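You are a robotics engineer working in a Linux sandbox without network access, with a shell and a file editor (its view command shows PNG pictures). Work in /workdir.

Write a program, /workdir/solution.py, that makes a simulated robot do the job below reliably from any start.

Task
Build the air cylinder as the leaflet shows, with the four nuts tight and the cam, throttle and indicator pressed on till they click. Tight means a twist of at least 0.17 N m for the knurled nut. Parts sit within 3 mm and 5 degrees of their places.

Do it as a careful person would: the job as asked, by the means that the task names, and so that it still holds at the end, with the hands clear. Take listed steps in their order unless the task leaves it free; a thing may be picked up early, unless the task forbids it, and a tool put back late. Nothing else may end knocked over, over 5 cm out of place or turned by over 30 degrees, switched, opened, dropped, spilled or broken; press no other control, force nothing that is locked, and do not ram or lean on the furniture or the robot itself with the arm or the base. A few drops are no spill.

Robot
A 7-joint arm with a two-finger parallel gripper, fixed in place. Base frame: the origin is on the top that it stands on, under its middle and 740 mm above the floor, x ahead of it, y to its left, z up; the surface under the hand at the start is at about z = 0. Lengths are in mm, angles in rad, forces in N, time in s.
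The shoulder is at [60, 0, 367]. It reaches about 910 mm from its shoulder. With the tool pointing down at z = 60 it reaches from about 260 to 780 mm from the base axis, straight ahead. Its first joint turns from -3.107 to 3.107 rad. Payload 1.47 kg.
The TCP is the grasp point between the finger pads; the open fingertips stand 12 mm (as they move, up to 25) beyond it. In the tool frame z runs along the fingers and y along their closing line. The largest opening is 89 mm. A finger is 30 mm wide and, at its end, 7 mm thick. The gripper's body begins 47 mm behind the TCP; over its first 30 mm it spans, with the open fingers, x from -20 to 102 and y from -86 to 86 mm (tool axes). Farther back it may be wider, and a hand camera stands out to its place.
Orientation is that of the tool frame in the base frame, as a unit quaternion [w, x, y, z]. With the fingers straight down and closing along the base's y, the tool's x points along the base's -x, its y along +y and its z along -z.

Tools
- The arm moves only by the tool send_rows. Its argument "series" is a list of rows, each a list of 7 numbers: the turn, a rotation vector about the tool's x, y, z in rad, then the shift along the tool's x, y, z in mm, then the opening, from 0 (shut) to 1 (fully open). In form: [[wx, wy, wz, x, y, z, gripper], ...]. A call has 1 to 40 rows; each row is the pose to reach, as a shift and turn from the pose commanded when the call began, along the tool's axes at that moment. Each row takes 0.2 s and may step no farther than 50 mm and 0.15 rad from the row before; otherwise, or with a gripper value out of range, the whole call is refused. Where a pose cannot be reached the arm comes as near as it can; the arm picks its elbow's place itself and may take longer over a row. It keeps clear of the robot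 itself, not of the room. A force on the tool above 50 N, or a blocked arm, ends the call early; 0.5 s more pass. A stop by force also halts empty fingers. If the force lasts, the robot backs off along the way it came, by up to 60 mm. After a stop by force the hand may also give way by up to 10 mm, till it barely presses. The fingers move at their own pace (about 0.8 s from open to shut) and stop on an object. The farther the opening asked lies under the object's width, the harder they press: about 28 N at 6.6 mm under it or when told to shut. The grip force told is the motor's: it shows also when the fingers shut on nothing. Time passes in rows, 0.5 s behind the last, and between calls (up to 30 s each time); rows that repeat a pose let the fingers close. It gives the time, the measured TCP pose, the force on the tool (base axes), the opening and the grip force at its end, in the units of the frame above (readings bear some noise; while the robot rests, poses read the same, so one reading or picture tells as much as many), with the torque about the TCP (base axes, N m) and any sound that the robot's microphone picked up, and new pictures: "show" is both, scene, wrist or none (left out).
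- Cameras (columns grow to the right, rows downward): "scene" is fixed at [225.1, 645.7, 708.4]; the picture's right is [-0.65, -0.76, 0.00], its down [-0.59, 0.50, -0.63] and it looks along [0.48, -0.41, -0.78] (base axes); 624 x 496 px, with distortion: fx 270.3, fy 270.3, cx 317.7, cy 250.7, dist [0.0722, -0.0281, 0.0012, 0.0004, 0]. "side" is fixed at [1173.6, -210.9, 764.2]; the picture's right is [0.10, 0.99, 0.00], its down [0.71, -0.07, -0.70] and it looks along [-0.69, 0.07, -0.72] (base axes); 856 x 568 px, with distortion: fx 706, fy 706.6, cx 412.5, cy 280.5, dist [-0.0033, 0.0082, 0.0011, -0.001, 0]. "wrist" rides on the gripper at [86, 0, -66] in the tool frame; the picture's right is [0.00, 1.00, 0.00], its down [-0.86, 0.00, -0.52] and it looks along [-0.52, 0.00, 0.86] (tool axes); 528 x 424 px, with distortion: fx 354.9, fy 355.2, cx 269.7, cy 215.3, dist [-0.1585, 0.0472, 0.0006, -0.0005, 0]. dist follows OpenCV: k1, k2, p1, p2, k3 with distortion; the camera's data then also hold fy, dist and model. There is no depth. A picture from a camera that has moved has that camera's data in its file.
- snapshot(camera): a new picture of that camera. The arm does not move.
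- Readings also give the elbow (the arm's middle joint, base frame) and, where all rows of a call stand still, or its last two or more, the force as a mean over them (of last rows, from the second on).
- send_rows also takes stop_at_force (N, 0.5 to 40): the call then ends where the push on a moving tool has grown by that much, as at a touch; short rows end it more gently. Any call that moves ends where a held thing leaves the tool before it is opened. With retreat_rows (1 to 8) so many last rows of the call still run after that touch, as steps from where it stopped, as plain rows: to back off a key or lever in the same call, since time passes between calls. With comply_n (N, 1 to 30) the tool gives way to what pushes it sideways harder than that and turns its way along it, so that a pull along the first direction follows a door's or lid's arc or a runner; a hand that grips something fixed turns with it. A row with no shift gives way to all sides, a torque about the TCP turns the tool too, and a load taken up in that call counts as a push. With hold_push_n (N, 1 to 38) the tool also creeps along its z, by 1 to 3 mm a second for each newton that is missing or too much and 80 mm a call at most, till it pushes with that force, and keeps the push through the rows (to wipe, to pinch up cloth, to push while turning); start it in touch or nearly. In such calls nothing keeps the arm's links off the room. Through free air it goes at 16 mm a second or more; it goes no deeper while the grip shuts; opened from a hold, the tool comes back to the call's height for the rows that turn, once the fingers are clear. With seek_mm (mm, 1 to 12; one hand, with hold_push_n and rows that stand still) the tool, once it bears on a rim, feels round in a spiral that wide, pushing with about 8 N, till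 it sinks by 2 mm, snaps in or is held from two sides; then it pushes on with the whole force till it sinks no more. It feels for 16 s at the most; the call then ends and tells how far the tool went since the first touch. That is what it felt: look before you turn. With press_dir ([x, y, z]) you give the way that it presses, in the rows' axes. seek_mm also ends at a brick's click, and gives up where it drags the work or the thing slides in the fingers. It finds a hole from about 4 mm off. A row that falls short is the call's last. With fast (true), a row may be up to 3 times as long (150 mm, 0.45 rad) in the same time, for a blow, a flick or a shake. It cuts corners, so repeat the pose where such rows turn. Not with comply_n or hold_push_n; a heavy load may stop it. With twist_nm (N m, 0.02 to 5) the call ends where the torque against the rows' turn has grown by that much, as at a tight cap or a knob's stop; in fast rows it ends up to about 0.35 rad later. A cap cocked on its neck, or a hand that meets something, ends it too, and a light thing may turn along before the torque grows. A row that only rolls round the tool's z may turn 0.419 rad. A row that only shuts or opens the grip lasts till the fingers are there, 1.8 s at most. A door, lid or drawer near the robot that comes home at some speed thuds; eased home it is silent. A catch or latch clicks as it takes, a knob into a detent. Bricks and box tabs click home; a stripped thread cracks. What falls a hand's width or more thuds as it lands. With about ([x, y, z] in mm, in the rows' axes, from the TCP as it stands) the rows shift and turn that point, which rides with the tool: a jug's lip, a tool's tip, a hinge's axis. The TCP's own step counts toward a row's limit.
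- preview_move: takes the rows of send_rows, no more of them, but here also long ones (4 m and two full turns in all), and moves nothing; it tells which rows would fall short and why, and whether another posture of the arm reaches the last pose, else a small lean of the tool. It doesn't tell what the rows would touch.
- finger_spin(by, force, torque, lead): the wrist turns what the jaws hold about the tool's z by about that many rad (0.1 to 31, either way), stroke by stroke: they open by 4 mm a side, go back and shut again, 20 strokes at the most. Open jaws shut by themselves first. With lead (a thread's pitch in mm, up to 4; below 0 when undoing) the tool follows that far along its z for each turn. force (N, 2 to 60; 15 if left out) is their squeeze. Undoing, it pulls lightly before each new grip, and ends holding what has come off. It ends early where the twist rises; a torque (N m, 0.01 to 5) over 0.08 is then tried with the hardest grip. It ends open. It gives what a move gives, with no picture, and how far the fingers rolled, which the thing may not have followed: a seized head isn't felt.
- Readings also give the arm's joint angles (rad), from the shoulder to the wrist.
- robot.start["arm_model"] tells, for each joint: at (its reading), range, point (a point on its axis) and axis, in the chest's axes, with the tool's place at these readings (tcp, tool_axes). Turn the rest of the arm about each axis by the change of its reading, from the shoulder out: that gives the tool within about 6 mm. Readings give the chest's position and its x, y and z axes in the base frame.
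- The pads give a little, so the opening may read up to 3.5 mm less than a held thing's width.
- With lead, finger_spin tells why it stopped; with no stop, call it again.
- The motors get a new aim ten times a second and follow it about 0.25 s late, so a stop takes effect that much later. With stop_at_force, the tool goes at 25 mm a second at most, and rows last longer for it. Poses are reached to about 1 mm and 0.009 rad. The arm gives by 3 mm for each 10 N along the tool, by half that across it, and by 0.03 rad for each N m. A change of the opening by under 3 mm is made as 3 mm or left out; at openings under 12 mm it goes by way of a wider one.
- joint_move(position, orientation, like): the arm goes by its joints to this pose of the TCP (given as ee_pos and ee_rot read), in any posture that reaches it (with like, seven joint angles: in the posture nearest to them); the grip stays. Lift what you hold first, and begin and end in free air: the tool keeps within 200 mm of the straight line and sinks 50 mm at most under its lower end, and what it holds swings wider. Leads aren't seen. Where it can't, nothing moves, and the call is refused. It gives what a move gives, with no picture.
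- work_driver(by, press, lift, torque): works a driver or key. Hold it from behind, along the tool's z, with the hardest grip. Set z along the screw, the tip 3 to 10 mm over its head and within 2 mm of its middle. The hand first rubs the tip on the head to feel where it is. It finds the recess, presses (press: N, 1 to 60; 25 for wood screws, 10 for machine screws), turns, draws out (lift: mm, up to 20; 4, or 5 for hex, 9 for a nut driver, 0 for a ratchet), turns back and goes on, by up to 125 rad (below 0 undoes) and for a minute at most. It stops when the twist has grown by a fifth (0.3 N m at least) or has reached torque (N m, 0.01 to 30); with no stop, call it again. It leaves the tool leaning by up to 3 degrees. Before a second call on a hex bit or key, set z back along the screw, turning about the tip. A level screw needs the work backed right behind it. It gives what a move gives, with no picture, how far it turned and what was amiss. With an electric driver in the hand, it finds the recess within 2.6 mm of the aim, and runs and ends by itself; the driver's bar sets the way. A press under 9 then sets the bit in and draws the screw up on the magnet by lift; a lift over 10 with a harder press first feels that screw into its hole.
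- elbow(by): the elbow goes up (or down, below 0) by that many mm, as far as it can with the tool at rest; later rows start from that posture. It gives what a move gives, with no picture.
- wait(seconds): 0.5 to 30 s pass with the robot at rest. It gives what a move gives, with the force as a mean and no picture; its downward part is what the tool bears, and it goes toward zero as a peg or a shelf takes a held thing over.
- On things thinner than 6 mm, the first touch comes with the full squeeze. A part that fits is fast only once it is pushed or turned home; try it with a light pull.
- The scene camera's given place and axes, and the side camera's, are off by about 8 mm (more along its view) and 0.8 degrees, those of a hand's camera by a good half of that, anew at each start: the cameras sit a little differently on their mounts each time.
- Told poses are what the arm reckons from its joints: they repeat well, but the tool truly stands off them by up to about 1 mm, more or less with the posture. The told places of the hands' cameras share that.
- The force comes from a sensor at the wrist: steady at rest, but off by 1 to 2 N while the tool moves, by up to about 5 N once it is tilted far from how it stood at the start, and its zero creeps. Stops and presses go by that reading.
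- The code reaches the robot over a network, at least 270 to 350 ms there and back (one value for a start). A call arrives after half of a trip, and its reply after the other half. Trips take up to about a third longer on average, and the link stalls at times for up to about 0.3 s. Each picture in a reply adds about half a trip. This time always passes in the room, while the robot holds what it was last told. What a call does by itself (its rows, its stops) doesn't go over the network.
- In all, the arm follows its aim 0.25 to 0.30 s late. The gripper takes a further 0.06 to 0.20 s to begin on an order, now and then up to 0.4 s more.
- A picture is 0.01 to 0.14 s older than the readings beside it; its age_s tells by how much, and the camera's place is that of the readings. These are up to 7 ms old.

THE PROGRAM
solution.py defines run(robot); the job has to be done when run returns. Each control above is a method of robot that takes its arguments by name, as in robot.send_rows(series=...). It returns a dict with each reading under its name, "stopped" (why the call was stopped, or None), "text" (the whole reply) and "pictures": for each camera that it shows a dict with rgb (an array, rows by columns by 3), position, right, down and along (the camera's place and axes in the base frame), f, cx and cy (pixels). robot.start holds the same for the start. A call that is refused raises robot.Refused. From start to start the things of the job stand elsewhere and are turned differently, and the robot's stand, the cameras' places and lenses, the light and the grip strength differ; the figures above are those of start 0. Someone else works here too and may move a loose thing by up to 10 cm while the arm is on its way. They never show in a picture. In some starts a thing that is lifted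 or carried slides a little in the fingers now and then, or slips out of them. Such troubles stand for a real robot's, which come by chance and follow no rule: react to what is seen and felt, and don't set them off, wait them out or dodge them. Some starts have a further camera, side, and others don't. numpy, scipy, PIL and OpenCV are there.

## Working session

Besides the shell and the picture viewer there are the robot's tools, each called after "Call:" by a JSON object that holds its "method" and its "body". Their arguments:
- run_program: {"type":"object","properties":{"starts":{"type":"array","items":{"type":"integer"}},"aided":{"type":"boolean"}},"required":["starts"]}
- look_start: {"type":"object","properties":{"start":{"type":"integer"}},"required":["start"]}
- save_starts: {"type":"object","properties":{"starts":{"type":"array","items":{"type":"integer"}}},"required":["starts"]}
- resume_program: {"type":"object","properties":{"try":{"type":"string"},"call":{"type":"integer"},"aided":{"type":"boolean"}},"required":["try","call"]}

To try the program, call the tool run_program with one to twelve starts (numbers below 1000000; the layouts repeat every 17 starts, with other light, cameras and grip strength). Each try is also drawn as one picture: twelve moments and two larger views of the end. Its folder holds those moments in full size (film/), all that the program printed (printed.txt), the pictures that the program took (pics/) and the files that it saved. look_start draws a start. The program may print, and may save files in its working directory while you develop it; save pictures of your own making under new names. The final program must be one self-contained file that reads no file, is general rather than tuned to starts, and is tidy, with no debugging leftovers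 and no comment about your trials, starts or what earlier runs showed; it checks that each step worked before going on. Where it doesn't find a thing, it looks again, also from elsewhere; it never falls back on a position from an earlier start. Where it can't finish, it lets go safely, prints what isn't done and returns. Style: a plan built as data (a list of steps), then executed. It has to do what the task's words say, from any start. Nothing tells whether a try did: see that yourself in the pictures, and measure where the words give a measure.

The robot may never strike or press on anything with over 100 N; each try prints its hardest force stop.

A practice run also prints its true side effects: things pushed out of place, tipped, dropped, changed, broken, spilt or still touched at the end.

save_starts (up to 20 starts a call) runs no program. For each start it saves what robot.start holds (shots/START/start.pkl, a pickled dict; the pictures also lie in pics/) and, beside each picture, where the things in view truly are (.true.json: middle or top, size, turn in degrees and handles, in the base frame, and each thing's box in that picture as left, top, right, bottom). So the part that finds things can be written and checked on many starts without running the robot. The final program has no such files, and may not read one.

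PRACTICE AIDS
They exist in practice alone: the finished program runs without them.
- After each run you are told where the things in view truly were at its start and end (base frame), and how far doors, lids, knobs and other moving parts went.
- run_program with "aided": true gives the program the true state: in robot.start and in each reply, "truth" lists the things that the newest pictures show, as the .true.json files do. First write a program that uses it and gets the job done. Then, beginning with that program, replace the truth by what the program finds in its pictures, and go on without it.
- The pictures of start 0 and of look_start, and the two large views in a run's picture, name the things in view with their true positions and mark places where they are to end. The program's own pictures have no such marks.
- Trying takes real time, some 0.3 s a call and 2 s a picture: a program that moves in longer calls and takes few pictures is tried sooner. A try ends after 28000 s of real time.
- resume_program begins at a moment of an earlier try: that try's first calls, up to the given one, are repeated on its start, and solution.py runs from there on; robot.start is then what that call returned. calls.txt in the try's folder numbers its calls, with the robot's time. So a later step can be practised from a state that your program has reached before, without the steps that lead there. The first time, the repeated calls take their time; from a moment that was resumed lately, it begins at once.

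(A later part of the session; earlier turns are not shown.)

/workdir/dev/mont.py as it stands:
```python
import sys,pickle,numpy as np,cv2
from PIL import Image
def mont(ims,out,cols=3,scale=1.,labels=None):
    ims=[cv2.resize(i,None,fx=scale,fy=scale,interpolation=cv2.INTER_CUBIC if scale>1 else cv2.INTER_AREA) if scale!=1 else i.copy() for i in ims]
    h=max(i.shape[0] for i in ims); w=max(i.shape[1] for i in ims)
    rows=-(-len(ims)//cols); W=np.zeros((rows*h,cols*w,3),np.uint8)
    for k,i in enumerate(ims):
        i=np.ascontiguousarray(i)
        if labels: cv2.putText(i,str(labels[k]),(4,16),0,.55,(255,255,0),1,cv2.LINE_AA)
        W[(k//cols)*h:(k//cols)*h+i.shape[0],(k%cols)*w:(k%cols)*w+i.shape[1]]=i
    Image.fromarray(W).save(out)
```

```bash
cd /workdir; ls; ls dev runs; cat dev/c1_geom.py
```

```text
dev
pics
runs
shots
solution.py
start0
tab.py
v
dev:
c1_geom.py
c2_shape.py
c4_arm.py
e1.py
e2.py
e3.py
e4.py
e5.py
e6.py
e7.py
e8.py
g1.npy
g1.py
g2.npy
g2.py
g3.py
h_rec.py
lib0.py
mont.py
rv.py
x_lib.py
x_vis.py

runs:
002_start3
003_start9
004_start3
005_start2
006_start3
007_start3
008_start3
009_start3
010_start3
011_start1
012_start0
012_start1
012_start13
012_start16
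013_start1
013_start13
014_start18
014_start30
014_start35
014_start47
014_start52
import math
from dataclasses import dataclass, field

import cv2
import numpy as np
from scipy.spatial.transform import Rotation

# ---------------------------------------------------------------- poses

UP = np.array([0.0, 0.0, 1.0])


def unit(v):
    v = np.asarray(v, float)
    return v / np.linalg.norm(v)


def wrap(angle):
    return (angle + math.pi) % math.tau - math.pi


def heading(v):
    return math.atan2(v[1], v[0])


def toward(angle):
    return np.array([math.cos(angle), math.sin(angle), 0.0])


def frame(at=(0, 0, 0), turn=(0, 0, 0)):
    """A 4 x 4 pose from a place and a rotation vector or matrix."""
    pose = np.eye(4)
    turn = np.array(turn, float)
    pose[:3, :3] = turn if turn.ndim == 2 else cv2.Rodrigues(turn)[0]
    pose[:3, 3] = at
    return pose


def twist(x):
    return frame(x[:3], x[3:6])


def planar(x, y, yaw=0.0, z=0.0):
    return frame((x, y, z), (0, 0, yaw))


def inverse(pose):
    back = pose[:3, :3].T
    return frame(-back @ pose[:3, 3], back)


def apply(pose, points):
    return np.asarray(points, float) @ pose[:3, :3].T + pose[:3, 3]


def rotvec(pose):
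    return Rotation.from_matrix(pose[:3, :3]).as_rotvec()


def squared_up(columns):
    return Rotation.from_matrix(np.column_stack(columns)).as_matrix()


def shifted(pose, by):
    return frame(by) @ pose


def blend(a, b, share):
    step = inverse(a) @ b
    return a @ frame(step[:3, 3] * share, rotvec(step) * share)


def hand_pose(at, yaw, pitch=0.0):
    """Fingers down, camera side towards yaw; a positive pitch raises the camera side."""
    x = toward(yaw) * math.cos(pitch) + UP * math.sin(pitch)
    z = toward(yaw) * math.sin(pitch) - UP * math.cos(pitch)
    return frame(at, np.column_stack([x, np.cross(z, x), z]))


def yaw_and_pitch(pose):
    yaw = heading(pose[:3, 1]) + math.pi / 2
    return wrap(yaw), math.atan2(pose[:3, 2] @ toward(yaw), -pose[2, 2])
```

```bash
cd /workdir; cat dev/c2_shape.py
```

```text
# ---------------------------------------------------------------- shapes

class Shape:
    """The edges of a thing that show in pictures, and the solids that hide things."""

    def __init__(self, rings=(), walls=(), lines=(), cylinders=(), boxes=()):
        self.walls = np.reshape(walls, (-1, 5)).astype(float)          # x, y, z0, z1, r
        self.cylinders = np.reshape(cylinders, (-1, 5)).astype(float)  # x, y, z0, z1, r
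        self.boxes = np.reshape(boxes, (-1, 3, 2)).astype(float)       # low and high of x, y, z
        points, tangents = [np.zeros((0, 3))], [np.zeros((0, 3))]
        for x, y, z, r in rings:
            a = np.linspace(0, math.tau, int(10 + 2 * r), endpoint=False)
            points.append(np.c_[x + r * np.cos(a), y + r * np.sin(a), z + 0 * a])
            tangents.append(np.c_[-np.sin(a), np.cos(a), 0 * a])
        for a, b in np.array(lines, float):
            count = int(3 + min(np.linalg.norm(b - a) / 5, 25))
            points.append(np.linspace(a, b, count + 2)[1:-1])
            tangents.append(np.tile(unit(b - a), (count, 1)))
        levels = [(x, y, z, r, side) for x, y, z0, z1, r in self.walls for side in (-1, 1)
                  for z in np.linspace(z0, z1, int(5 + (z1 - z0) / 6))[1:-1]]
        self.levels = np.reshape(levels, (-1, 5))
        self.points = np.vstack(points)
        self.tangents = np.vstack(tangents + [np.tile(UP, (len(levels), 1))])

    def edges(self, eye):
        """Points on the edges, with the outlines of round walls as seen from eye."""
        x, y, z, r, side = self.levels.T
        dx, dy = eye[0] - x, eye[1] - y
        a = np.arctan2(dy, dx) + side * np.arccos(r / np.maximum(np.hypot(dx, dy), r))
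        return np.vstack([self.points, np.c_[x + r * np.cos(a), y + r * np.sin(a), z]])

    def hides(self, eye, points, grow):
        """Which points lie behind the solids, these grown by a margin."""
        ray = points - eye
        ray[np.abs(ray) < 1e-9] = 1e-9
        hidden = np.zeros(len(points), bool)
        for x, y, z0, z1, r in self.cylinders:
            off = eye[:2] - (x, y)
            a, b = (ray[:, :2] ** 2).sum(1), ray[:, :2] @ off
            root = np.sqrt(np.maximum(b * b - a * (off @ off - (r + grow) ** 2), 0))
            ends = (np.array([[z0 - grow], [z1 + grow]]) - eye[2]) / ray[:, 2]
            hidden |= (np.maximum(np.maximum((-b - root) / a, ends.min(0)), 0)
                       < np.minimum(np.minimum((root - b) / a, ends.max(0)), 1))
        for box in self.boxes:
            ends = ((box + (-grow, grow)).T - eye)[:, None] / ray
            hidden |= np.maximum(ends.min(0).max(1), 0) < np.minimum(ends.max(0).min(1), 1)
        return hidden

    def distance(self, points):
        """How far each point is from the solids (below 0 inside)."""
        gaps = [np.c_[np.hypot(points[:, 0] - x, points[:, 1] - y) - r,
                      np.maximum(z0 - points[:, 2], points[:, 2] - z1)]
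                for x, y, z0, z1, r in self.cylinders]
        gaps += [np.maximum(box[:, 0] - points, points - box[:, 1]) for box in self.boxes]
        return np.min([np.linalg.norm(np.maximum(g, 0), axis=1) + np.minimum(g.max(1), 0)
                       for g in gaps], axis=0)


def rectangle(x0, x1, y0, y1, z):
    corners = [(x0, y0, z), (x1, y0, z), (x1, y1, z), (x0, y1, z)]
    return list(zip(corners, corners[1:] + corners[:1]))


def turned(steps, rings=()):
    """A turned part from its steps (z0, z1, radius) and further rings (z, radius)."""
    rings = [(z, r) for z0, z1, r in steps for z in (z0, z1)] + list(rings)
    steps = [(0, 0, *step) for step in steps]
    return Shape(rings=[(0, 0, z, r) for z, r in rings], walls=steps, cylinders=steps)


# The base's frame: the cylinder's axis is z, the ports lie towards -y.
RODS = [(-28, 28), (28, 28), (28, -28), (-28, -28)]
THROTTLE_PORT, INDICATOR_PORT = (-22, -62), (22, -62)
PORTS = [THROTTLE_PORT, INDICATOR_PORT]
BLOCK_TOP, SPIGOT_TOP, PORT_TOP, ROD_TOP = 29, 33, 46, 126

BASE = Shape(
    rings=[(*port, PORT_TOP, 8) for port in PORTS] + [(*rod, ROD_TOP, 2.2) for rod in RODS]
    + [(*THROTTLE_PORT, PORT_TOP, 4.8), (*INDICATOR_PORT, PORT_TOP, 3.8), (0, 0, 32.6, 19.3)],
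    walls=[(*rod, BLOCK_TOP, 113, 2.7) for rod in RODS] + [(*port, BLOCK_TOP, 41, 8.5) for port in PORTS],
    lines=rectangle(-54.5, 54.5, -84.5, 54.5, 7.6) + rectangle(-38, 38, -78, 38, 27.8),
    cylinders=[(*rod, BLOCK_TOP, ROD_TOP, 2.8) for rod in RODS]
    + [(*port, BLOCK_TOP, PORT_TOP, 8) for port in PORTS] + [(0, 0, BLOCK_TOP, 32.6, 19.3)],
    boxes=[(-54.5, 54.5, -84.5, 54.5, 0, 7.6), (-38, 38, -78, 38, 7.6, 27.8)])

CAP = Shape(
    rings=[(0, 0, 35, 14), (0, 0, 35, 8.3), (0, 0, 19, 14)] + [(*rod, 19, 3.65) for rod in RODS],
    walls=[(0, 0, 19, 35, 14)],
    lines=rectangle(-38, 38, -38, 38, 5) + rectangle(-38, 38, -38, 38, 19),
    cylinders=[(0, 0, 19, 35, 14), (0, 0, 0, 5, 19.5)], boxes=[(-38, 38, -38, 38, 5, 19)])


@dataclass(frozen=True)
class Kind:
    shape: Shape
    height: float
    width: float = 0.0      # between the jaws
    tips: float = 0.0       # height of the fingertips above the part's foot


KINDS = {
    "base": Kind(BASE, ROD_TOP),
    "barrel": Kind(turned([(0, 70, 23.5)], [(70, 20)]), 70, 47, 48),
    "piston": Kind(turned([(0, 16, 19.5), (16, 118, 5), (118, 126.7, 3.4)]), 128, 10, 92),
    "sleeve": Kind(turned([(0, 20, 10)], [(20, 5.7)]), 20, 20, 7),
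    "spring": Kind(turned([(1, 42, 17.6)], [(42, 15.6)]), 43, 36, 26),
    "cap": Kind(CAP, 35, 76, 8),
    "nut": Kind(turned([(0, 5.2, 6.3), (5.2, 17, 10.9)], [(17, 3.5)]), 17, 22, 7),
    "bush": Kind(turned([(0, 14, 7.85), (14, 24, 11)], [(24, 5.5)]), 24, 22, 14),
    "cam": Kind(turned([(0, 14, 11)], [(23, 6)]), 23, 22, 3),
    "throttle": Kind(turned([(0, 13.5, 4), (13.5, 35.4, 8.55), (40.7, 48, 5.9)]), 48, 17),
    "indicator": Kind(turned([(0, 13.2, 2.9), (13.2, 33.4, 8), (33.4, 36.7, 6.5)], [(41, 2.3)]), 41, 16),
}

MAX_GAP = 88.9


def fingertips(gap):
    """How far the fingertips stand beyond the TCP; the jaws swing on 55 mm links."""
    return math.sqrt(55 ** 2 - (gap / 2 - 9) ** 2) - 29.8


def finger_boxes(gap):
    half, tip = gap / 2, fingertips(gap)
    layers = [(16, 7, 0, 40), (11, 13, 6, 45), (14, 19, 38, 55), (10, 44, 52, 80)]
    return [(-wide, wide, *sorted((side * half, side * (half + thick))), tip - top, tip - foot)
            for wide, thick, foot, top in layers for side in (-1, 1)]


# ---------------------------------------------------------------- pictures

TOLD_MOUNT = frame((86, 0, -66), squared_up([(0, 1, 0), (-0.8557, 0, -0.5175), (-0.5175, 0, 0.8557)]))


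def told_tool(picture):
    axes = squared_up([picture["right"], picture["down"], picture["along"]])
    return frame(picture["position"], axes) @ inverse(TOLD_MOUNT)


class View:
    """A picture of the wrist camera, with the pose of the tool that it was taken from."""

    def __init__(self, picture, tool, gap):
        self.rgb, self.tool, self.gap = picture["rgb"], tool, gap
        self.lens = np.array([[picture["f"], 0, picture["cx"]], [0, picture["fy"], picture["cy"]], [0, 0, 1]])
        self.dist = np.array(picture["dist"], float)
        self.image = cv2.GaussianBlur(self.rgb.astype(np.float32), (0, 0), 0.6)
        self.fingers = Shape(boxes=finger_boxes(gap))
        self.mount = TOLD_MOUNT

    @property
    def camera(self):
        return self.tool @ self.mount

    def pixels(self, points):
        """Where points in the camera's frame show."""
        x, y = (points[:, :2] / np.maximum(points[:, 2:], 1)).T
        k1, k2, p1, p2, k3 = self.dist
        r = np.minimum(x * x + y * y, 2)
        gain = 1 + r * (k1 + r * (k2 + r * k3))
        return np.c_[x * gain + 2 * p1 * x * y + p2 * (r + 2 * x * x),
                     y * gain + 2 * p2 * x * y + p1 * (r + 2 * y * y)] @ self.lens[:2, :2] + self.lens[:2, 2]

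    def project(self, points):
        return self.pixels(apply(inverse(self.camera), points))

    def sees(self, points):
        """Which points are in the picture and not behind a finger."""
        local = apply(inverse(self.camera), points)
        u, v = self.pixels(local).T
        rows, columns = self.rgb.shape[:2]
        return ((local[:, 2] > 20) & (u > 3) & (u < columns - 4) & (v > 3) & (v < rows - 4)
                & ~self.fingers.hides(self.mount[:3, 3], apply(self.mount, local), 0.7))

    def onto(self, pixels, z):
        """Where the rays through these pixels meet the level z."""
        flat = cv2.undistortPoints(np.reshape(pixels, (-1, 1, 2)).astype(float), self.lens, self.dist)[:, 0]
        rays, eye = np.c_[flat, np.ones(len(flat))] @ self.camera[:3, :3].T, self.camera[:3, 3]
        return eye + rays * ((z - eye[2]) / np.minimum(rays[:, 2], -0.05))[:, None]

    def outline(self, shape, pose):
        """The pixels of a shape's edge points."""
        local = inverse(self.camera) @ pose
        return self.pixels(apply(local, shape.edges(inverse(local)[:3, 3])))

    def find_edges(self, shape, pose, reach, others=()):
        """Look across each edge of a shape for the nearest strong change of colour."""
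        eye = self.camera[:3, 3]
        own_eye = apply(inverse(pose), eye)
        own = shape.edges(own_eye)
        points = apply(pose, own)
        seen = self.sees(points) & ~shape.hides(own_eye, own, -0.3)
        for other, place in others:
            seen &= ~other.hides(apply(inverse(place), eye), apply(inverse(place), points), 0.3)
        at = self.project(points)
        along = self.project(apply(pose, own + 0.1 * shape.tangents)) - at
        along /= np.linalg.norm(along, axis=1, keepdims=True) + 1e-9
        across = along[:, ::-1] * (1, -1)
        steps = np.arange(-reach - 1, reach + 1.01, 0.25)
        grid = at[:, None] + across[:, None] * steps[:, None]
        profile = np.mean([cv2.remap(self.image, (grid + k * along[:, None]).astype(np.float32), None,
                                     cv2.INTER_CUBIC, borderMode=cv2.BORDER_REPLICATE) for k in (-1, 0, 1)], 0)
        slope = np.linalg.norm(profile[:, 4:] - profile[:, :-4], axis=2)
        before, here, after, steps = slope[:, :-2], slope[:, 1:-1], slope[:, 2:], steps[3:-3]
        merit = here * ((here >= before) & (here > after)) * np.exp(-(steps / reach) ** 2)
        best = np.arange(len(at)), merit.argmax(1)
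        bend = np.minimum(before[best] - 2 * here[best] + after[best], -1e-6)
        offset = steps[best[1]] + np.clip(0.125 * (before[best] - after[best]) / bend, -0.25, 0.25)
        weight = seen * (merit[best] > 0) * np.clip((here[best] - 2.5) / 8, 0, 1)
        return at + across * offset[:, None], across, weight, seen


@dataclass
class Fit:
    x: np.ndarray
    match: float            # share of the visible edge points that lie on an edge of the picture
    count: int              # visible edge points


def fit(sightings, guess, spread, reaches=(6, 4, 2.5, 1.5), others=()):
    """Adjust x till the shapes of sightings(x), each (view, shape, pose), lie on the pictures' edges."""
    x = guess = np.array(guess, float)
    stiffness = np.diag(0.25 / np.square(spread))
    nudges = np.diag(np.minimum(spread, 1) * 1e-3)
    for reach in reaches:
        found = [view.find_edges(shape, pose, reach, others) for view, shape, pose in sightings(x)]
        target, across, weight, seen = (np.concatenate(column) for column in zip(*found))

        def misses(at):
            drawn = np.vstack([view.outline(shape, pose) for view, shape, pose in sightings(at)])
            return ((drawn - target) * across).sum(1)

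        miss = misses(x)
        slopes = np.column_stack([(misses(x + nudge) - miss) / nudge.sum() for nudge in nudges])
        step = np.zeros(len(x))
        for scale in np.maximum(0.6 * reach * 0.8 ** np.arange(10), 0.4):
            trust = weight / (1 + ((miss + slopes @ step) / scale) ** 2) ** 2
            step = -np.linalg.solve(slopes.T @ (slopes * trust[:, None]) + stiffness,
                                    slopes.T @ (trust * miss) + stiffness @ (x - guess))
        x = x + step
    close = np.abs(miss + slopes @ step) < 0.7
    return Fit(x, float((weight * close).sum() / max(seen.sum(), 1)), int(seen.sum()))
```

```bash
cd /workdir; cat dev/c4_arm.py; cat dev/h_rec.py
```

```text
# ---------------------------------------------------------------- the arm

class Trouble(Exception):
    """A step did not go as it should."""


class Kinematics:
    def __init__(self, start):
        model, chest = start["arm_model"], np.array(start["chest position"])
        self.zero, self.limits = np.array(model["at"]), np.array(model["range"])
        self.points = np.array(model["point"]) + chest
        self.axes = np.array([unit(axis) for axis in model["axis"]])
        self.tool = frame(model["tcp"] + chest, squared_up(model["tool_axes"]))
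        self.shoulder = self.points[1]

    def forward(self, joints):
        """The tool's pose, and a point and the axis of each joint."""
        moved, points, axes = np.eye(4), [], []
        for point, axis, angle in zip(self.points, self.axes, joints - self.zero):
            points.append(apply(moved, point))
            axes.append(moved[:3, :3] @ axis)
            turn = cv2.Rodrigues(axis * angle)[0]
            moved = moved @ frame(point - turn @ point, turn)
        return moved @ self.tool, np.array(points), np.array(axes)

    def azimuth(self, pose):
        return heading(pose[:3, 3] - self.shoulder)

    def solve(self, pose, joints=None):
        """Joint angles for a pose, with the elbow up, or None if it is out of reach."""
        if joints is None:
            swing = heading(pose[:3, 3] - 247 * pose[:3, 2] - self.shoulder)
            joints = np.array([swing, 0.3, 0, 1.7, 0, 1.2, wrap(swing - yaw_and_pitch(pose)[0])])
        ease = np.array([1, 1, 0.3, 1, 1, 1, 1])
        for _ in range(40):
            joints = np.clip(joints, self.limits[:, 0] + 0.06, self.limits[:, 1] - 0.06)
            tool, points, axes = self.forward(joints)
            turn = cv2.Rodrigues(pose[:3, :3] @ tool[:3, :3].T)[0][:, 0]
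            miss = np.r_[pose[:3, 3] - tool[:3, 3], 300 * turn]
            if np.abs(miss).max() < 0.2:
                return joints
            slopes = np.c_[np.cross(axes, tool[:3, 3] - points), 300 * axes].T * ease
            step = ease * (slopes.T @ np.linalg.solve(slopes @ slopes.T + 60 * np.eye(6), miss))
            joints = joints + step * min(1, 0.5 / np.abs(step).max())
        return None


class Arm:
    """Moves to poses in the base frame, and keeps the latest readings."""

    def __init__(self, robot):
        self.robot = robot
        self.kinematics = Kinematics(robot.start)
        self.mount = TOLD_MOUNT
        self.camera_offsets = []
        self.opening = MAX_GAP
        self.read(robot.start)
        self.aim = self.pose

    def read(self, reply):
        w, x, y, z = reply["ee_rot"]
        self.reply = reply
        self.pose = frame(reply["ee_pos"], Rotation.from_quat([x, y, z, w]).as_matrix())
        self.joints = np.array(reply["joint angles"])
        self.force = np.array(reply.get("mean force", reply["force"]))
        self.gap = reply["finger_gap"]
        self.stopped = reply["stopped"]

    def follow(self, poses, opening=None, **options):
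        """Pass through poses, one a row. True if nothing stopped the arm."""
        if opening is not None:
            self.opening = opening
        for first in range(0, len(poses), 40):
            steps = [inverse(self.aim) @ pose for pose in poses[first:first + 40]]
            rows = [[*rotvec(step).tolist(), *step[:3, 3].tolist(), min(self.opening / MAX_GAP, 1.0)]
                    for step in steps]
            self.read(self.robot.send_rows(series=rows, **options))
            aim = self.aim @ steps[-1]
            aim = frame(aim[:3, 3], rotvec(aim))
            strayed = np.linalg.norm(aim[:3, 3] - self.pose[:3, 3]) > 8
            if self.stopped or strayed or "hold_push_n" in options:
                self.aim = self.pose
                return not self.stopped and not strayed
            free = np.linalg.norm(self.force) < 2.5
            self.aim = blend(aim, self.pose, 0.3) if free else aim
        return True

    def go(self, pose, step=30.0, rest=0, **options):
        """Go straight to a pose."""
        way = inverse(self.aim) @ pose
        count = math.ceil(max(np.linalg.norm(way[:3, 3]) / step, np.linalg.norm(rotvec(way)) / 0.12, 1))
        return self.follow([blend(self.aim, pose, k / count) for k in range(1, count + 1)] + [pose] * rest, **options)

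    def jaws(self, opening):
        self.follow([self.aim] * 2, opening)

    def look(self):
        picture = self.robot.snapshot(camera="wrist")["pictures"]["wrist"]
        tool = told_tool(picture)
        self.camera_offsets.append(self.pose[:3, 3] - tool[:3, 3])
        view = View(picture, shifted(tool, np.median(self.camera_offsets, axis=0)), self.gap)
        view.mount = self.mount
        return view




# ---- development harness
import pickle as _pk, time as _tm, traceback as _tb
REPLAY = None
LIMIT_S, LIMIT_CALLS = 1500, 1200
class Watchdog(BaseException): pass
class Rec:
    def __init__(s, robot):
        s._r = robot; s.Refused = robot.Refused; s.start = robot.start; s.old = []; s.t0 = _tm.time(); s.n = 0; s.t = 0
        if REPLAY:
            old = _pk.load(open(f'/workdir/runs/{REPLAY[0]}/rec.pkl', 'rb')); k = 0
            for e in old:
                if isinstance(e[2], dict):
                    for p in e[2].get('pictures', {}).values():
                        if 'png' in p: p['rgb'] = cv2.imdecode(np.frombuffer(p['png'], np.uint8), 1)
                s.old.append(e)
                if len(s.old) > 1 and isinstance(e[2], dict): k += 1
                if k == REPLAY[1]: break
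            s.start = s.old.pop(0)[2]
        s.log = [('start', {}, s.start)]
    def __getattr__(s, name):
        def call(**kw):
            if _tm.time() - s.t0 > LIMIT_S or s.n > LIMIT_CALLS: raise Watchdog()
            if s.old:
                was, kw0, o = s.old.pop(0)
                assert was == name, f'replay differs at {s.n + 1}: {was} vs {name}'
                if isinstance(o, str):
                    s.log.append((name, kw0, o)); raise s.Refused(o)
                kw = kw0
            else:
                try: o = getattr(s._r, name)(**kw)
                except s.Refused as e:
                    s.log.append((name, kw, 'REFUSED ' + str(e))); raise
            s.n += 1; s.t = o.get('t', s.t); s.log.append((name, kw, o)); return o
        return call
    def save(s):
        for _, _, o in s.log:
            if isinstance(o, dict):
                for p in o.get('pictures', {}).values():
                    if not isinstance(p['rgb'], bytes): p['png'] = p.get('png') or cv2.imencode('.png', p['rgb'])[1].tobytes(); p['rgb'] = b''
        _pk.dump(s.log, open('rec.pkl', 'wb'))
np.set_printoptions(precision=2, suppress=True, linewidth=200)
```

```bash
cd /workdir; cat dev/e7.py; cat dev/rv.py; cat tab.py
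```

```text
def truth(robot):
    T={}
    for t in robot.start['truth']: T.setdefault(t['name'].split()[-1],[]).append(t)
    return T
def viewing(target,yaw,pitch,dist):
    H=hand_pose((0,0,0),yaw,pitch); return shifted(H,np.array(target,float)-apply(H@TOLD_MOUNT,(0,0,dist)))
def travel(a,goal,z=290,**kw):
    K=a.kinematics
    def par(P):
        d=P[:3,3]-K.shoulder; y,p=yaw_and_pitch(P); az=heading(d); return np.array([np.hypot(*d[:2]),az,wrap(y-az),p])
    if a.aim[2,3]<z-1: assert a.go(shifted(a.aim,UP*(z-a.aim[2,3])))
    A,B=par(a.aim),par(goal); z0=a.aim[2,3]; z1=max(z,goal[2,3])
    n=math.ceil(max(abs(B[0]-A[0])/22,abs(B[1]-A[1])*max(A[0],B[0])/22,(abs(B[1]-A[1])+abs(B[2]-A[2])+abs(B[3]-A[3]))/.13,abs(z1-z0)/22,1))
    P=[]
    for k in range(1,n+1):
        r,az,psi,p=A+(B-A)*k/n; at=K.shoulder+r*toward(az); at[2]=z0+(z1-z0)*k/n; P.append(hand_pose(at,az+psi,p))
    assert a.follow(P,**kw),a.stopped
    assert a.go(goal),a.stopped
def home(a,P):
    q=a.kinematics.solve(P); x,y,z,w=Rotation.from_matrix(P[:3,:3]).as_quat()
    a.read(a.robot.joint_move(position=P[:3,3].tolist(),orientation=[w,x,y,z],like=q.tolist())); a.aim=a.pose
def calibrate(a,B):
    az=a.kinematics.azimuth(B); V=[]
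    for psi,pitch in((0,.4),(-2.1,0),(-.7,-.25),(.7,-.25),(2.1,0)):
        travel(a,viewing(apply(B,(0,-15,65)),az+psi,pitch,225),z=200); V.append(a.look())
    per=[]
    for v in V:
        best=None
        for dx in(-4,0,4):
            for dy in(-4,0,4):
                f=fit(lambda x:[(v,BASE,B@twist(x))],[dx,dy,0,0,0,0],[5,5,4,.01,.01,.02],(8,5,3,2))
                if best is None or f.match>best.match: best=f
        per.append(inverse(v.camera)@B@twist(best.x)); print('view',best.match,best.x)
    from scipy.optimize import least_squares
    pts=np.array([(0,0,30),(30,30,120),(-30,-30,120),(30,-60,40),(-50,50,0)])
    r=least_squares(lambda x:np.concatenate([(apply(v.tool@TOLD_MOUNT@twist(x[:6])@C,pts)-apply(B@planar(*x[6:]),pts)).ravel() for v,C in zip(V,per)]),np.zeros(9))
    def S(x):
        for v in V: v.mount=TOLD_MOUNT@twist(x[:6])
        return [(v,BASE,B@planar(*x[6:])) for v in V]
    f=fit(S,np.r_[r.x,0],[5,5,5,.02,.02,.02,5,5,.05,.1],(3,2,1.5))
    print('calib',r.x,np.sqrt((r.fun**2).mean()),f)
    a.mount=TOLD_MOUNT@twist(f.x[:6]); return B@planar(*f.x[6:9])
def say(a,tag):
    R=a.robot
    print(f'[{R.n} t={R.t} rt={_tm.time()-R.t0:.0f}]',tag,'p',a.pose[:3,3],'aim',a.aim[:3,3],'F',a.force,'M',a.reply['moment'],'gap',a.gap,a.reply['grasp_force'],a.stopped or '',[l for l in a.reply['text'].split('\n') if l.split(':')[0] not in ('t','ee_pos','ee_rot','force','mean force','moment','finger_gap','grasp_force','joint angles','elbow','chest position','chest axes',"joints allow a turn about the tool's z of")])
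def pick(a,name,P,yaw,tries=0):
    assert tries<3
    k=KINDS[name]; op=min(k.width+18,MAX_GAP)
    G=lambda P:hand_pose(P[:3,3]+UP*(k.tips+fingertips(k.width)),yaw)
    travel(a,shifted(G(P),UP*max(45,k.height-k.tips+15)),opening=MAX_GAP)
    v=a.look(); t=min((u for u in a.robot.log[-1][2]['truth'] if u['name'].split()[-1]==name),key=lambda u:np.hypot(*(np.array(u['centre'][:2])-P[:2,3]))); assert t['tilt']<5,t
    if np.hypot(*(np.array(t['centre'][:2])-P[:2,3]))>5:
        print('MOVED',t); P=planar(*t['centre'][:2],math.radians(t['yaw'])); a.go(shifted(a.aim,UP*40))
        if name=='cap': yaw=min((heading(P[:3,0])+k*math.pi/2 for k in range(4)),key=lambda y:abs(wrap(y-yaw)))
        return pick(a,name,P,yaw,tries+1)
    f=fit(lambda x:[(v,k.shape,P@planar(*x))],[0,0,0],[3,3,.05]); P=P@planar(*f.x); print(name,'seen',f)
    if name=='cap': yaw+=f.x[2]
    a.jaws(op); a.go(G(P),step=8,stop_at_force=6,rest=1); say(a,'down')
    v=a.look(); f=fit(lambda x:[(v,k.shape,P@planar(*x))],[0,0,0],[3,3,.05],(3,2,1.5)); print(name,'low',f); P=P@planar(*f.x)
    H=inverse(v.tool)@P; print('inhand',H[:3,3])
    a.jaws(0); say(a,'shut'); 
    H=frame((H[0,3],0,H[2,3]),hand_pose((0,0,0),0)[:3,:3].T)
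    def inhand():
        v=a.look(); c=(0,0,k.tips+6)
        f=fit(lambda x:[(v,k.shape,v.tool@H@frame(c)@twist(x)@inverse(frame(c)))],np.zeros(6),[2,.5,2,.01,.05,.01],(3,2,1.5)); print(f'  [{a.robot.n}] held',f.x*[1,1,1,57,57,57],f.match,f.count); return v
    inhand(); a.go(shifted(a.aim,UP*25),step=8); say(a,'lifted'); inhand()
    if a.gap<k.width-5:
        print('LOST'); a.go(shifted(a.aim,UP*20),opening=MAX_GAP); a.go(a.aim,opening=MAX_GAP); return pick(a,name,P,yaw,tries+1)
    return H,inhand
def run(robot):
    robot=Rec(robot)
    try: go(robot)
    except BaseException: _tb.print_exc()
    robot.save()
def tr(a,tag,names=('nut','cap','base','bush','cam','indicator','throttle')):
    r=a.robot.snapshot(camera='wrist')
    print('   T',a.robot.n,tag,[(t['name'].split()[-1],t['centre'],t['yaw'],t['tilt'],t['foot_top_z']) for t in r['truth'] if t['centre'][2]>40 and t['name'].split()[-1] in names])
def roll(a,c,az,p0,p1,step=.4,lead=0,**kw):
    n=math.ceil(abs(p1-p0)/step)
    P=[a.aim]+[a.aim@frame((0,0,lead*(p0-p1)*k/n/math.tau),(0,0,(p0-p1)*k/n)) for k in range(1,n+1)]
    return a.follow(P,**kw)
def strokes(a,B,rod,total,held,tips=124.5,twist=.1):
    az=a.kinematics.azimuth(frame(apply(B,(*rod,0)))); c=apply(B,(*rod,tips+fingertips(22))); done=0
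    while done<total-.05:
        psi=wrap(yaw_and_pitch(a.aim)[0]-az)
        if not held:
            roll(a,c,az,psi,2.6,opening=26.5); a.go(hand_pose(c,az+2.6)); psi=2.6
        held=False; to=max(-2.6,psi-(total-done))
        ok=roll(a,c,az,psi,to,opening=0,twist_nm=twist); done+=psi-wrap(yaw_and_pitch(a.aim)[0]-az); say(a,f'stroke {done:.1f} J7 {a.joints[6]}')
        if not ok: break
    a.jaws(26.5)
def carry(a,T,B,iy,name,k,xy,z):
    t=T[name][k]; P=planar(*t['centre'][:2],math.radians(t['yaw'])); az=a.kinematics.azimuth(P)
    if name=='cap': az=min((heading(P[:3,0])+k*math.pi/2 for k in range(4)),key=lambda y:abs(wrap(y-az)))
    for _ in range(3):
        H,inhand=pick(a,name,P,az)
        at=lambda z,B=B:frame(apply(B,(*xy,z)),(0,0,iy))@inverse(H)
        try: travel(a,at(175),z=200); break
        except AssertionError:
            say(a,'DROPPED'); a.jaws(MAX_GAP); a.go(shifted(a.aim,UP*60)); r=a.robot.snapshot(camera='wrist')
            c=[u for u in r['truth'] if u['name']==t['name']]; print(c)
            t=min(c,key=lambda u:np.hypot(*(np.array(u['centre'][:2])-P[:2,3]))); P=planar(*t['centre'][:2]); assert t['tilt']<5
    return H,inhand
def refit(a,B,built,extra=()):
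    v=a.look(); f=fit(lambda x:[(v,BASE,B@planar(*x)),(v,CAP,B@planar(*x)@planar(0,0,0,95))],[0,0,0],[2,2,.02],(4,2,1.5),[(s,v.tool@H) for s,H in extra]+[(Shape(boxes=[(-37,37,-37,37,101,113)]),B)]); print('base',f)
    return B@planar(*f.x) if f.count>60 and f.match>.4 else B

def insert(a,B,H,iy,xy,entry,seat,force=5,extra=2):
    at=lambda z:frame(apply(B,(*xy,z)),(0,0,iy))@inverse(H)
    a.go(at(entry+5),step=10,stop_at_force=5); a.go(at(entry+2),rest=1)
    ok=a.go(at(seat-extra),step=4,stop_at_force=force); say(a,f'in off {apply(inverse(B),(a.pose@H)[:3,3])}')
def go(robot):
    a=Arm(robot); T=truth(robot); K=a.kinematics
    settle(a)
    t=T['base'][0]; B=planar(*t['centre'][:2],math.radians(t['yaw']))@planar(0,15)
    B=calibrate(a,B); by=heading(B[:3,0]); baz=K.azimuth(B)
    iy=min((by+k*math.pi/2 for k in range(4)),key=lambda y:abs(wrap(y-baz)))
    for name,entry,seat,extra in(('barrel',35,30,2),('piston',100,35,2),('sleeve',163,95,0),('spring',163,76,0),('cap',163,95,2)):
        H,inhand=carry(a,T,B,iy,name,0,(0,0),0)
        insert(a,B,H,iy,(0,0),entry,seat,5,extra)
        a.jaws(min(KINDS[name].width+12,MAX_GAP)); a.go(shifted(a.aim,UP*40),step=10,stop_at_force=5); tr(a,name,(name,'base'))
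    for k,rod in enumerate((RODS[0],RODS[2],RODS[1],RODS[3])):
        H,inhand=carry(a,T,B,iy,'nut',k,rod,0); B=refit(a,B,[],[(KINDS['nut'].shape,H)])
        insert(a,B,H,iy,rod,126,120,4,3)
        strokes(a,B,rod,5.7*math.tau,True); tr(a,f'nut{k}')
        c=apply(B,(*rod,124.5+fingertips(22))); az=K.azimuth(frame(c))
        roll(a,c,az,wrap(yaw_and_pitch(a.aim)[0]-az),2.6); a.go(hand_pose(c,az+2.6)); a.jaws(0)
        if k==0:
            for n in range(16):
                ok=roll(a,c,az,0,-.2,step=.05,twist_nm=.25); say(a,f'turn {n}')
                if n>4 and n%2: tr(a,'..',('cap','nut'))
        else:
            ok=roll(a,c,az,0,-3,step=.08,twist_nm=.15); say(a,f'turn {wrap(yaw_and_pitch(a.aim)[0]-az)}')
            for n in range(8):
                ok=roll(a,c,az,0,-.08,step=.04); say(a,f'turn {n}')
        a.jaws(26.5); tr(a,'tight'); a.go(shifted(a.aim,UP*50),step=10)
    H,inhand=carry(a,T,B,iy,'bush',0,(0,0),0); B=refit(a,B,[],[(KINDS['bush'].shape,H)])
    insert(a,B,H,iy,(0,0),163,116,6,2); a.jaws(34); a.go(shifted(a.aim,UP*40),step=10,stop_at_force=5); tr(a,'bush')
    H,inhand=carry(a,T,B,iy,'cam',0,(0,0),0); B=refit(a,B,[],[(KINDS['cam'].shape,H)])
    insert(a,B,H,iy,(0,0),163,150,4,2); tr(a,'cam')
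    for n in range(10):
        a.go(shifted(a.aim,-UP*1.5),rest=2); say(a,f'press {(a.pose@H)[2,3]:.1f}')
        if a.force[2]>30: break
    tr(a,'cam'); a.jaws(34); a.go(shifted(a.aim,UP*40),step=10,stop_at_force=5); tr(a,'cam')
    for name,port,r,p1 in(('indicator',INDICATOR_PORT,8,60),('throttle',THROTTLE_PORT,8.5,60)):
        t=T[name][0]; k=KINDS[name]; u=toward(math.radians(t['yaw'])); p=math.radians(p1)
        P=frame(np.r_[t['centre'][:2],r]-u*k.height/2,np.column_stack([np.cross(UP,u),UP,u]))
        yaw=heading(-u)
        def G(P):
            R=hand_pose((0,0,0),heading(-P[:3,2]),p); c=apply(P,(0,0,25)); c[2]=2
            return shifted(R,c-apply(R,(-15,0,fingertips(2*r))))
        travel(a,shifted(G(P),-G(P)[:3,2]*20+UP*50),z=230,opening=36); say(a,'over'); v=a.look()
        lie=lambda x:frame(P[:3,3]+u*20+(x[0],x[1],0))@planar(0,0,x[2])@frame(-u*20,P[:3,:3])
        f=fit(lambda x:[(v,k.shape,lie(x))],[0,0,0],[3,3,.1]); P=lie(f.x); print(f)
        a.go(shifted(G(P),UP*20)); a.go(G(P),step=5,stop_at_force=5,rest=1); say(a,'down'); v=a.look(); a.jaws(0); say(a,'shut'); a.look()
        H=inverse(a.pose)@P; a.go(shifted(a.aim,UP*30),step=10); v=a.look()
        c=frame((0,0,25)); f=fit(lambda x:[(v,k.shape,v.tool@H@c@twist(x)@inverse(c))],np.zeros(6),[.5,1,1,.05,.01,.01],(4,3,2,1.5)); print('held',f); H=H@c@twist(f.x)@inverse(c); print(H)
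        out=by-math.pi/2; p2=p-math.pi/2
        def at(z):
            R=hand_pose((0,0,0),out,p2); return shifted(R,apply(B,(*port,z))-(R@H)[:3,3])
        travel(a,at(100),z=200); say(a,'there'); print((a.pose@H)); B=refit(a,B,[],[(k.shape,H)]); a.go(at(52),step=10,stop_at_force=5); B=refit(a,B,[],[(k.shape,H)])
        a.go(at(48),rest=1); a.go(at(30),step=3,stop_at_force=4); say(a,f'in {(a.pose@H)[2,3]:.1f}'); tr(a,name)
        for n in range(10):
            a.go(shifted(a.aim,-UP*1.5),rest=2); say(a,f'press {(a.pose@H)[2,3]:.1f}')
            if a.force[2]>25: break
        tr(a,name); a.jaws(30); a.go(a.aim@frame((0,0,-40)),step=10,stop_at_force=5); tr(a,name)
    a.go(shifted(a.aim,UP*60)); a.look()

def settle(a):
    K=a.kinematics; az=K.azimuth(a.aim); psi=wrap(yaw_and_pitch(a.aim)[0]-az)
    psi=min((psi+k*math.tau for k in(-1,0,1)),key=lambda p:abs(p+a.joints[6]))
    a.go(shifted(a.aim,UP*(400-a.aim[2,3])))
    p0=a.aim[:3,3]; p1=np.array([660 if a.joints[1]>0 else 400,0,400.]); y0=az+psi
    a.follow([hand_pose(p0+(p1-p0)*k/30,y0*(1-k/30)) for k in range(1,31)]); print(a.joints,a.reply['elbow'])
    a.read(a.robot.elbow(by=300)); print(a.joints,a.reply['elbow'])
import sys,pickle,cv2,numpy as np
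sys.path.insert(0,'/workdir/dev')
from mont import mont
def load(run): return pickle.load(open(f'/workdir/runs/{run}/rec.pkl','rb'))
def pic(o,cam='wrist'):
    p=dict(o['pictures'][cam])
    if 'png' in p: p['rgb']=cv2.imdecode(np.frombuffer(p['png'],np.uint8),1)
    return p
if __name__=='__main__':
    import glob
    run=glob.glob(f'/workdir/runs/{sys.argv[1]}*')[0].split('/')[-1]
    L=load(run); ks=[int(k) for k in sys.argv[2].split(',')]
    cols=int(sys.argv[3]) if len(sys.argv)>3 else 3
    sc=float(sys.argv[4]) if len(sys.argv)>4 else 1
    mont([pic(L[k][2])['rgb'] for k in ks],'/workdir/v/m.png',cols,sc,ks)
import json,pickle,numpy as np,glob
def truth(i):
    T={}
    for c in ['side','scene','wrist']:
        try: d=json.load(open(f'shots/{i}/pics/000_{c}.true.json'))
        except FileNotFoundError: continue
        for t in d['things']:
            T[(t['name'],tuple(t['centre']))]=t
    return list(T.values())
if __name__=='__main__':
  for i in range(17):
    d=pickle.load(open(f'shots/{i}/start.pkl','rb'))
    print('---',i,d['ee_pos'],d['ee_rot'],d['chest position'],d['joint angles'])
    print('; '.join(f"{t['name'].split()[-1]} {t['centre'][0]:.0f},{t['centre'][1]:.0f},{t['centre'][2]:.0f} y{t['yaw']:.0f}"+(f" t{t['tilt']}" if t['tilt'] else '') for t in truth(i)))
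    w=d['pictures']['wrist']; print(w['f'],w['cx'],w['cy'],w['dist'], d['pictures']['scene']['position'], d['pictures']['side']['position'])
```

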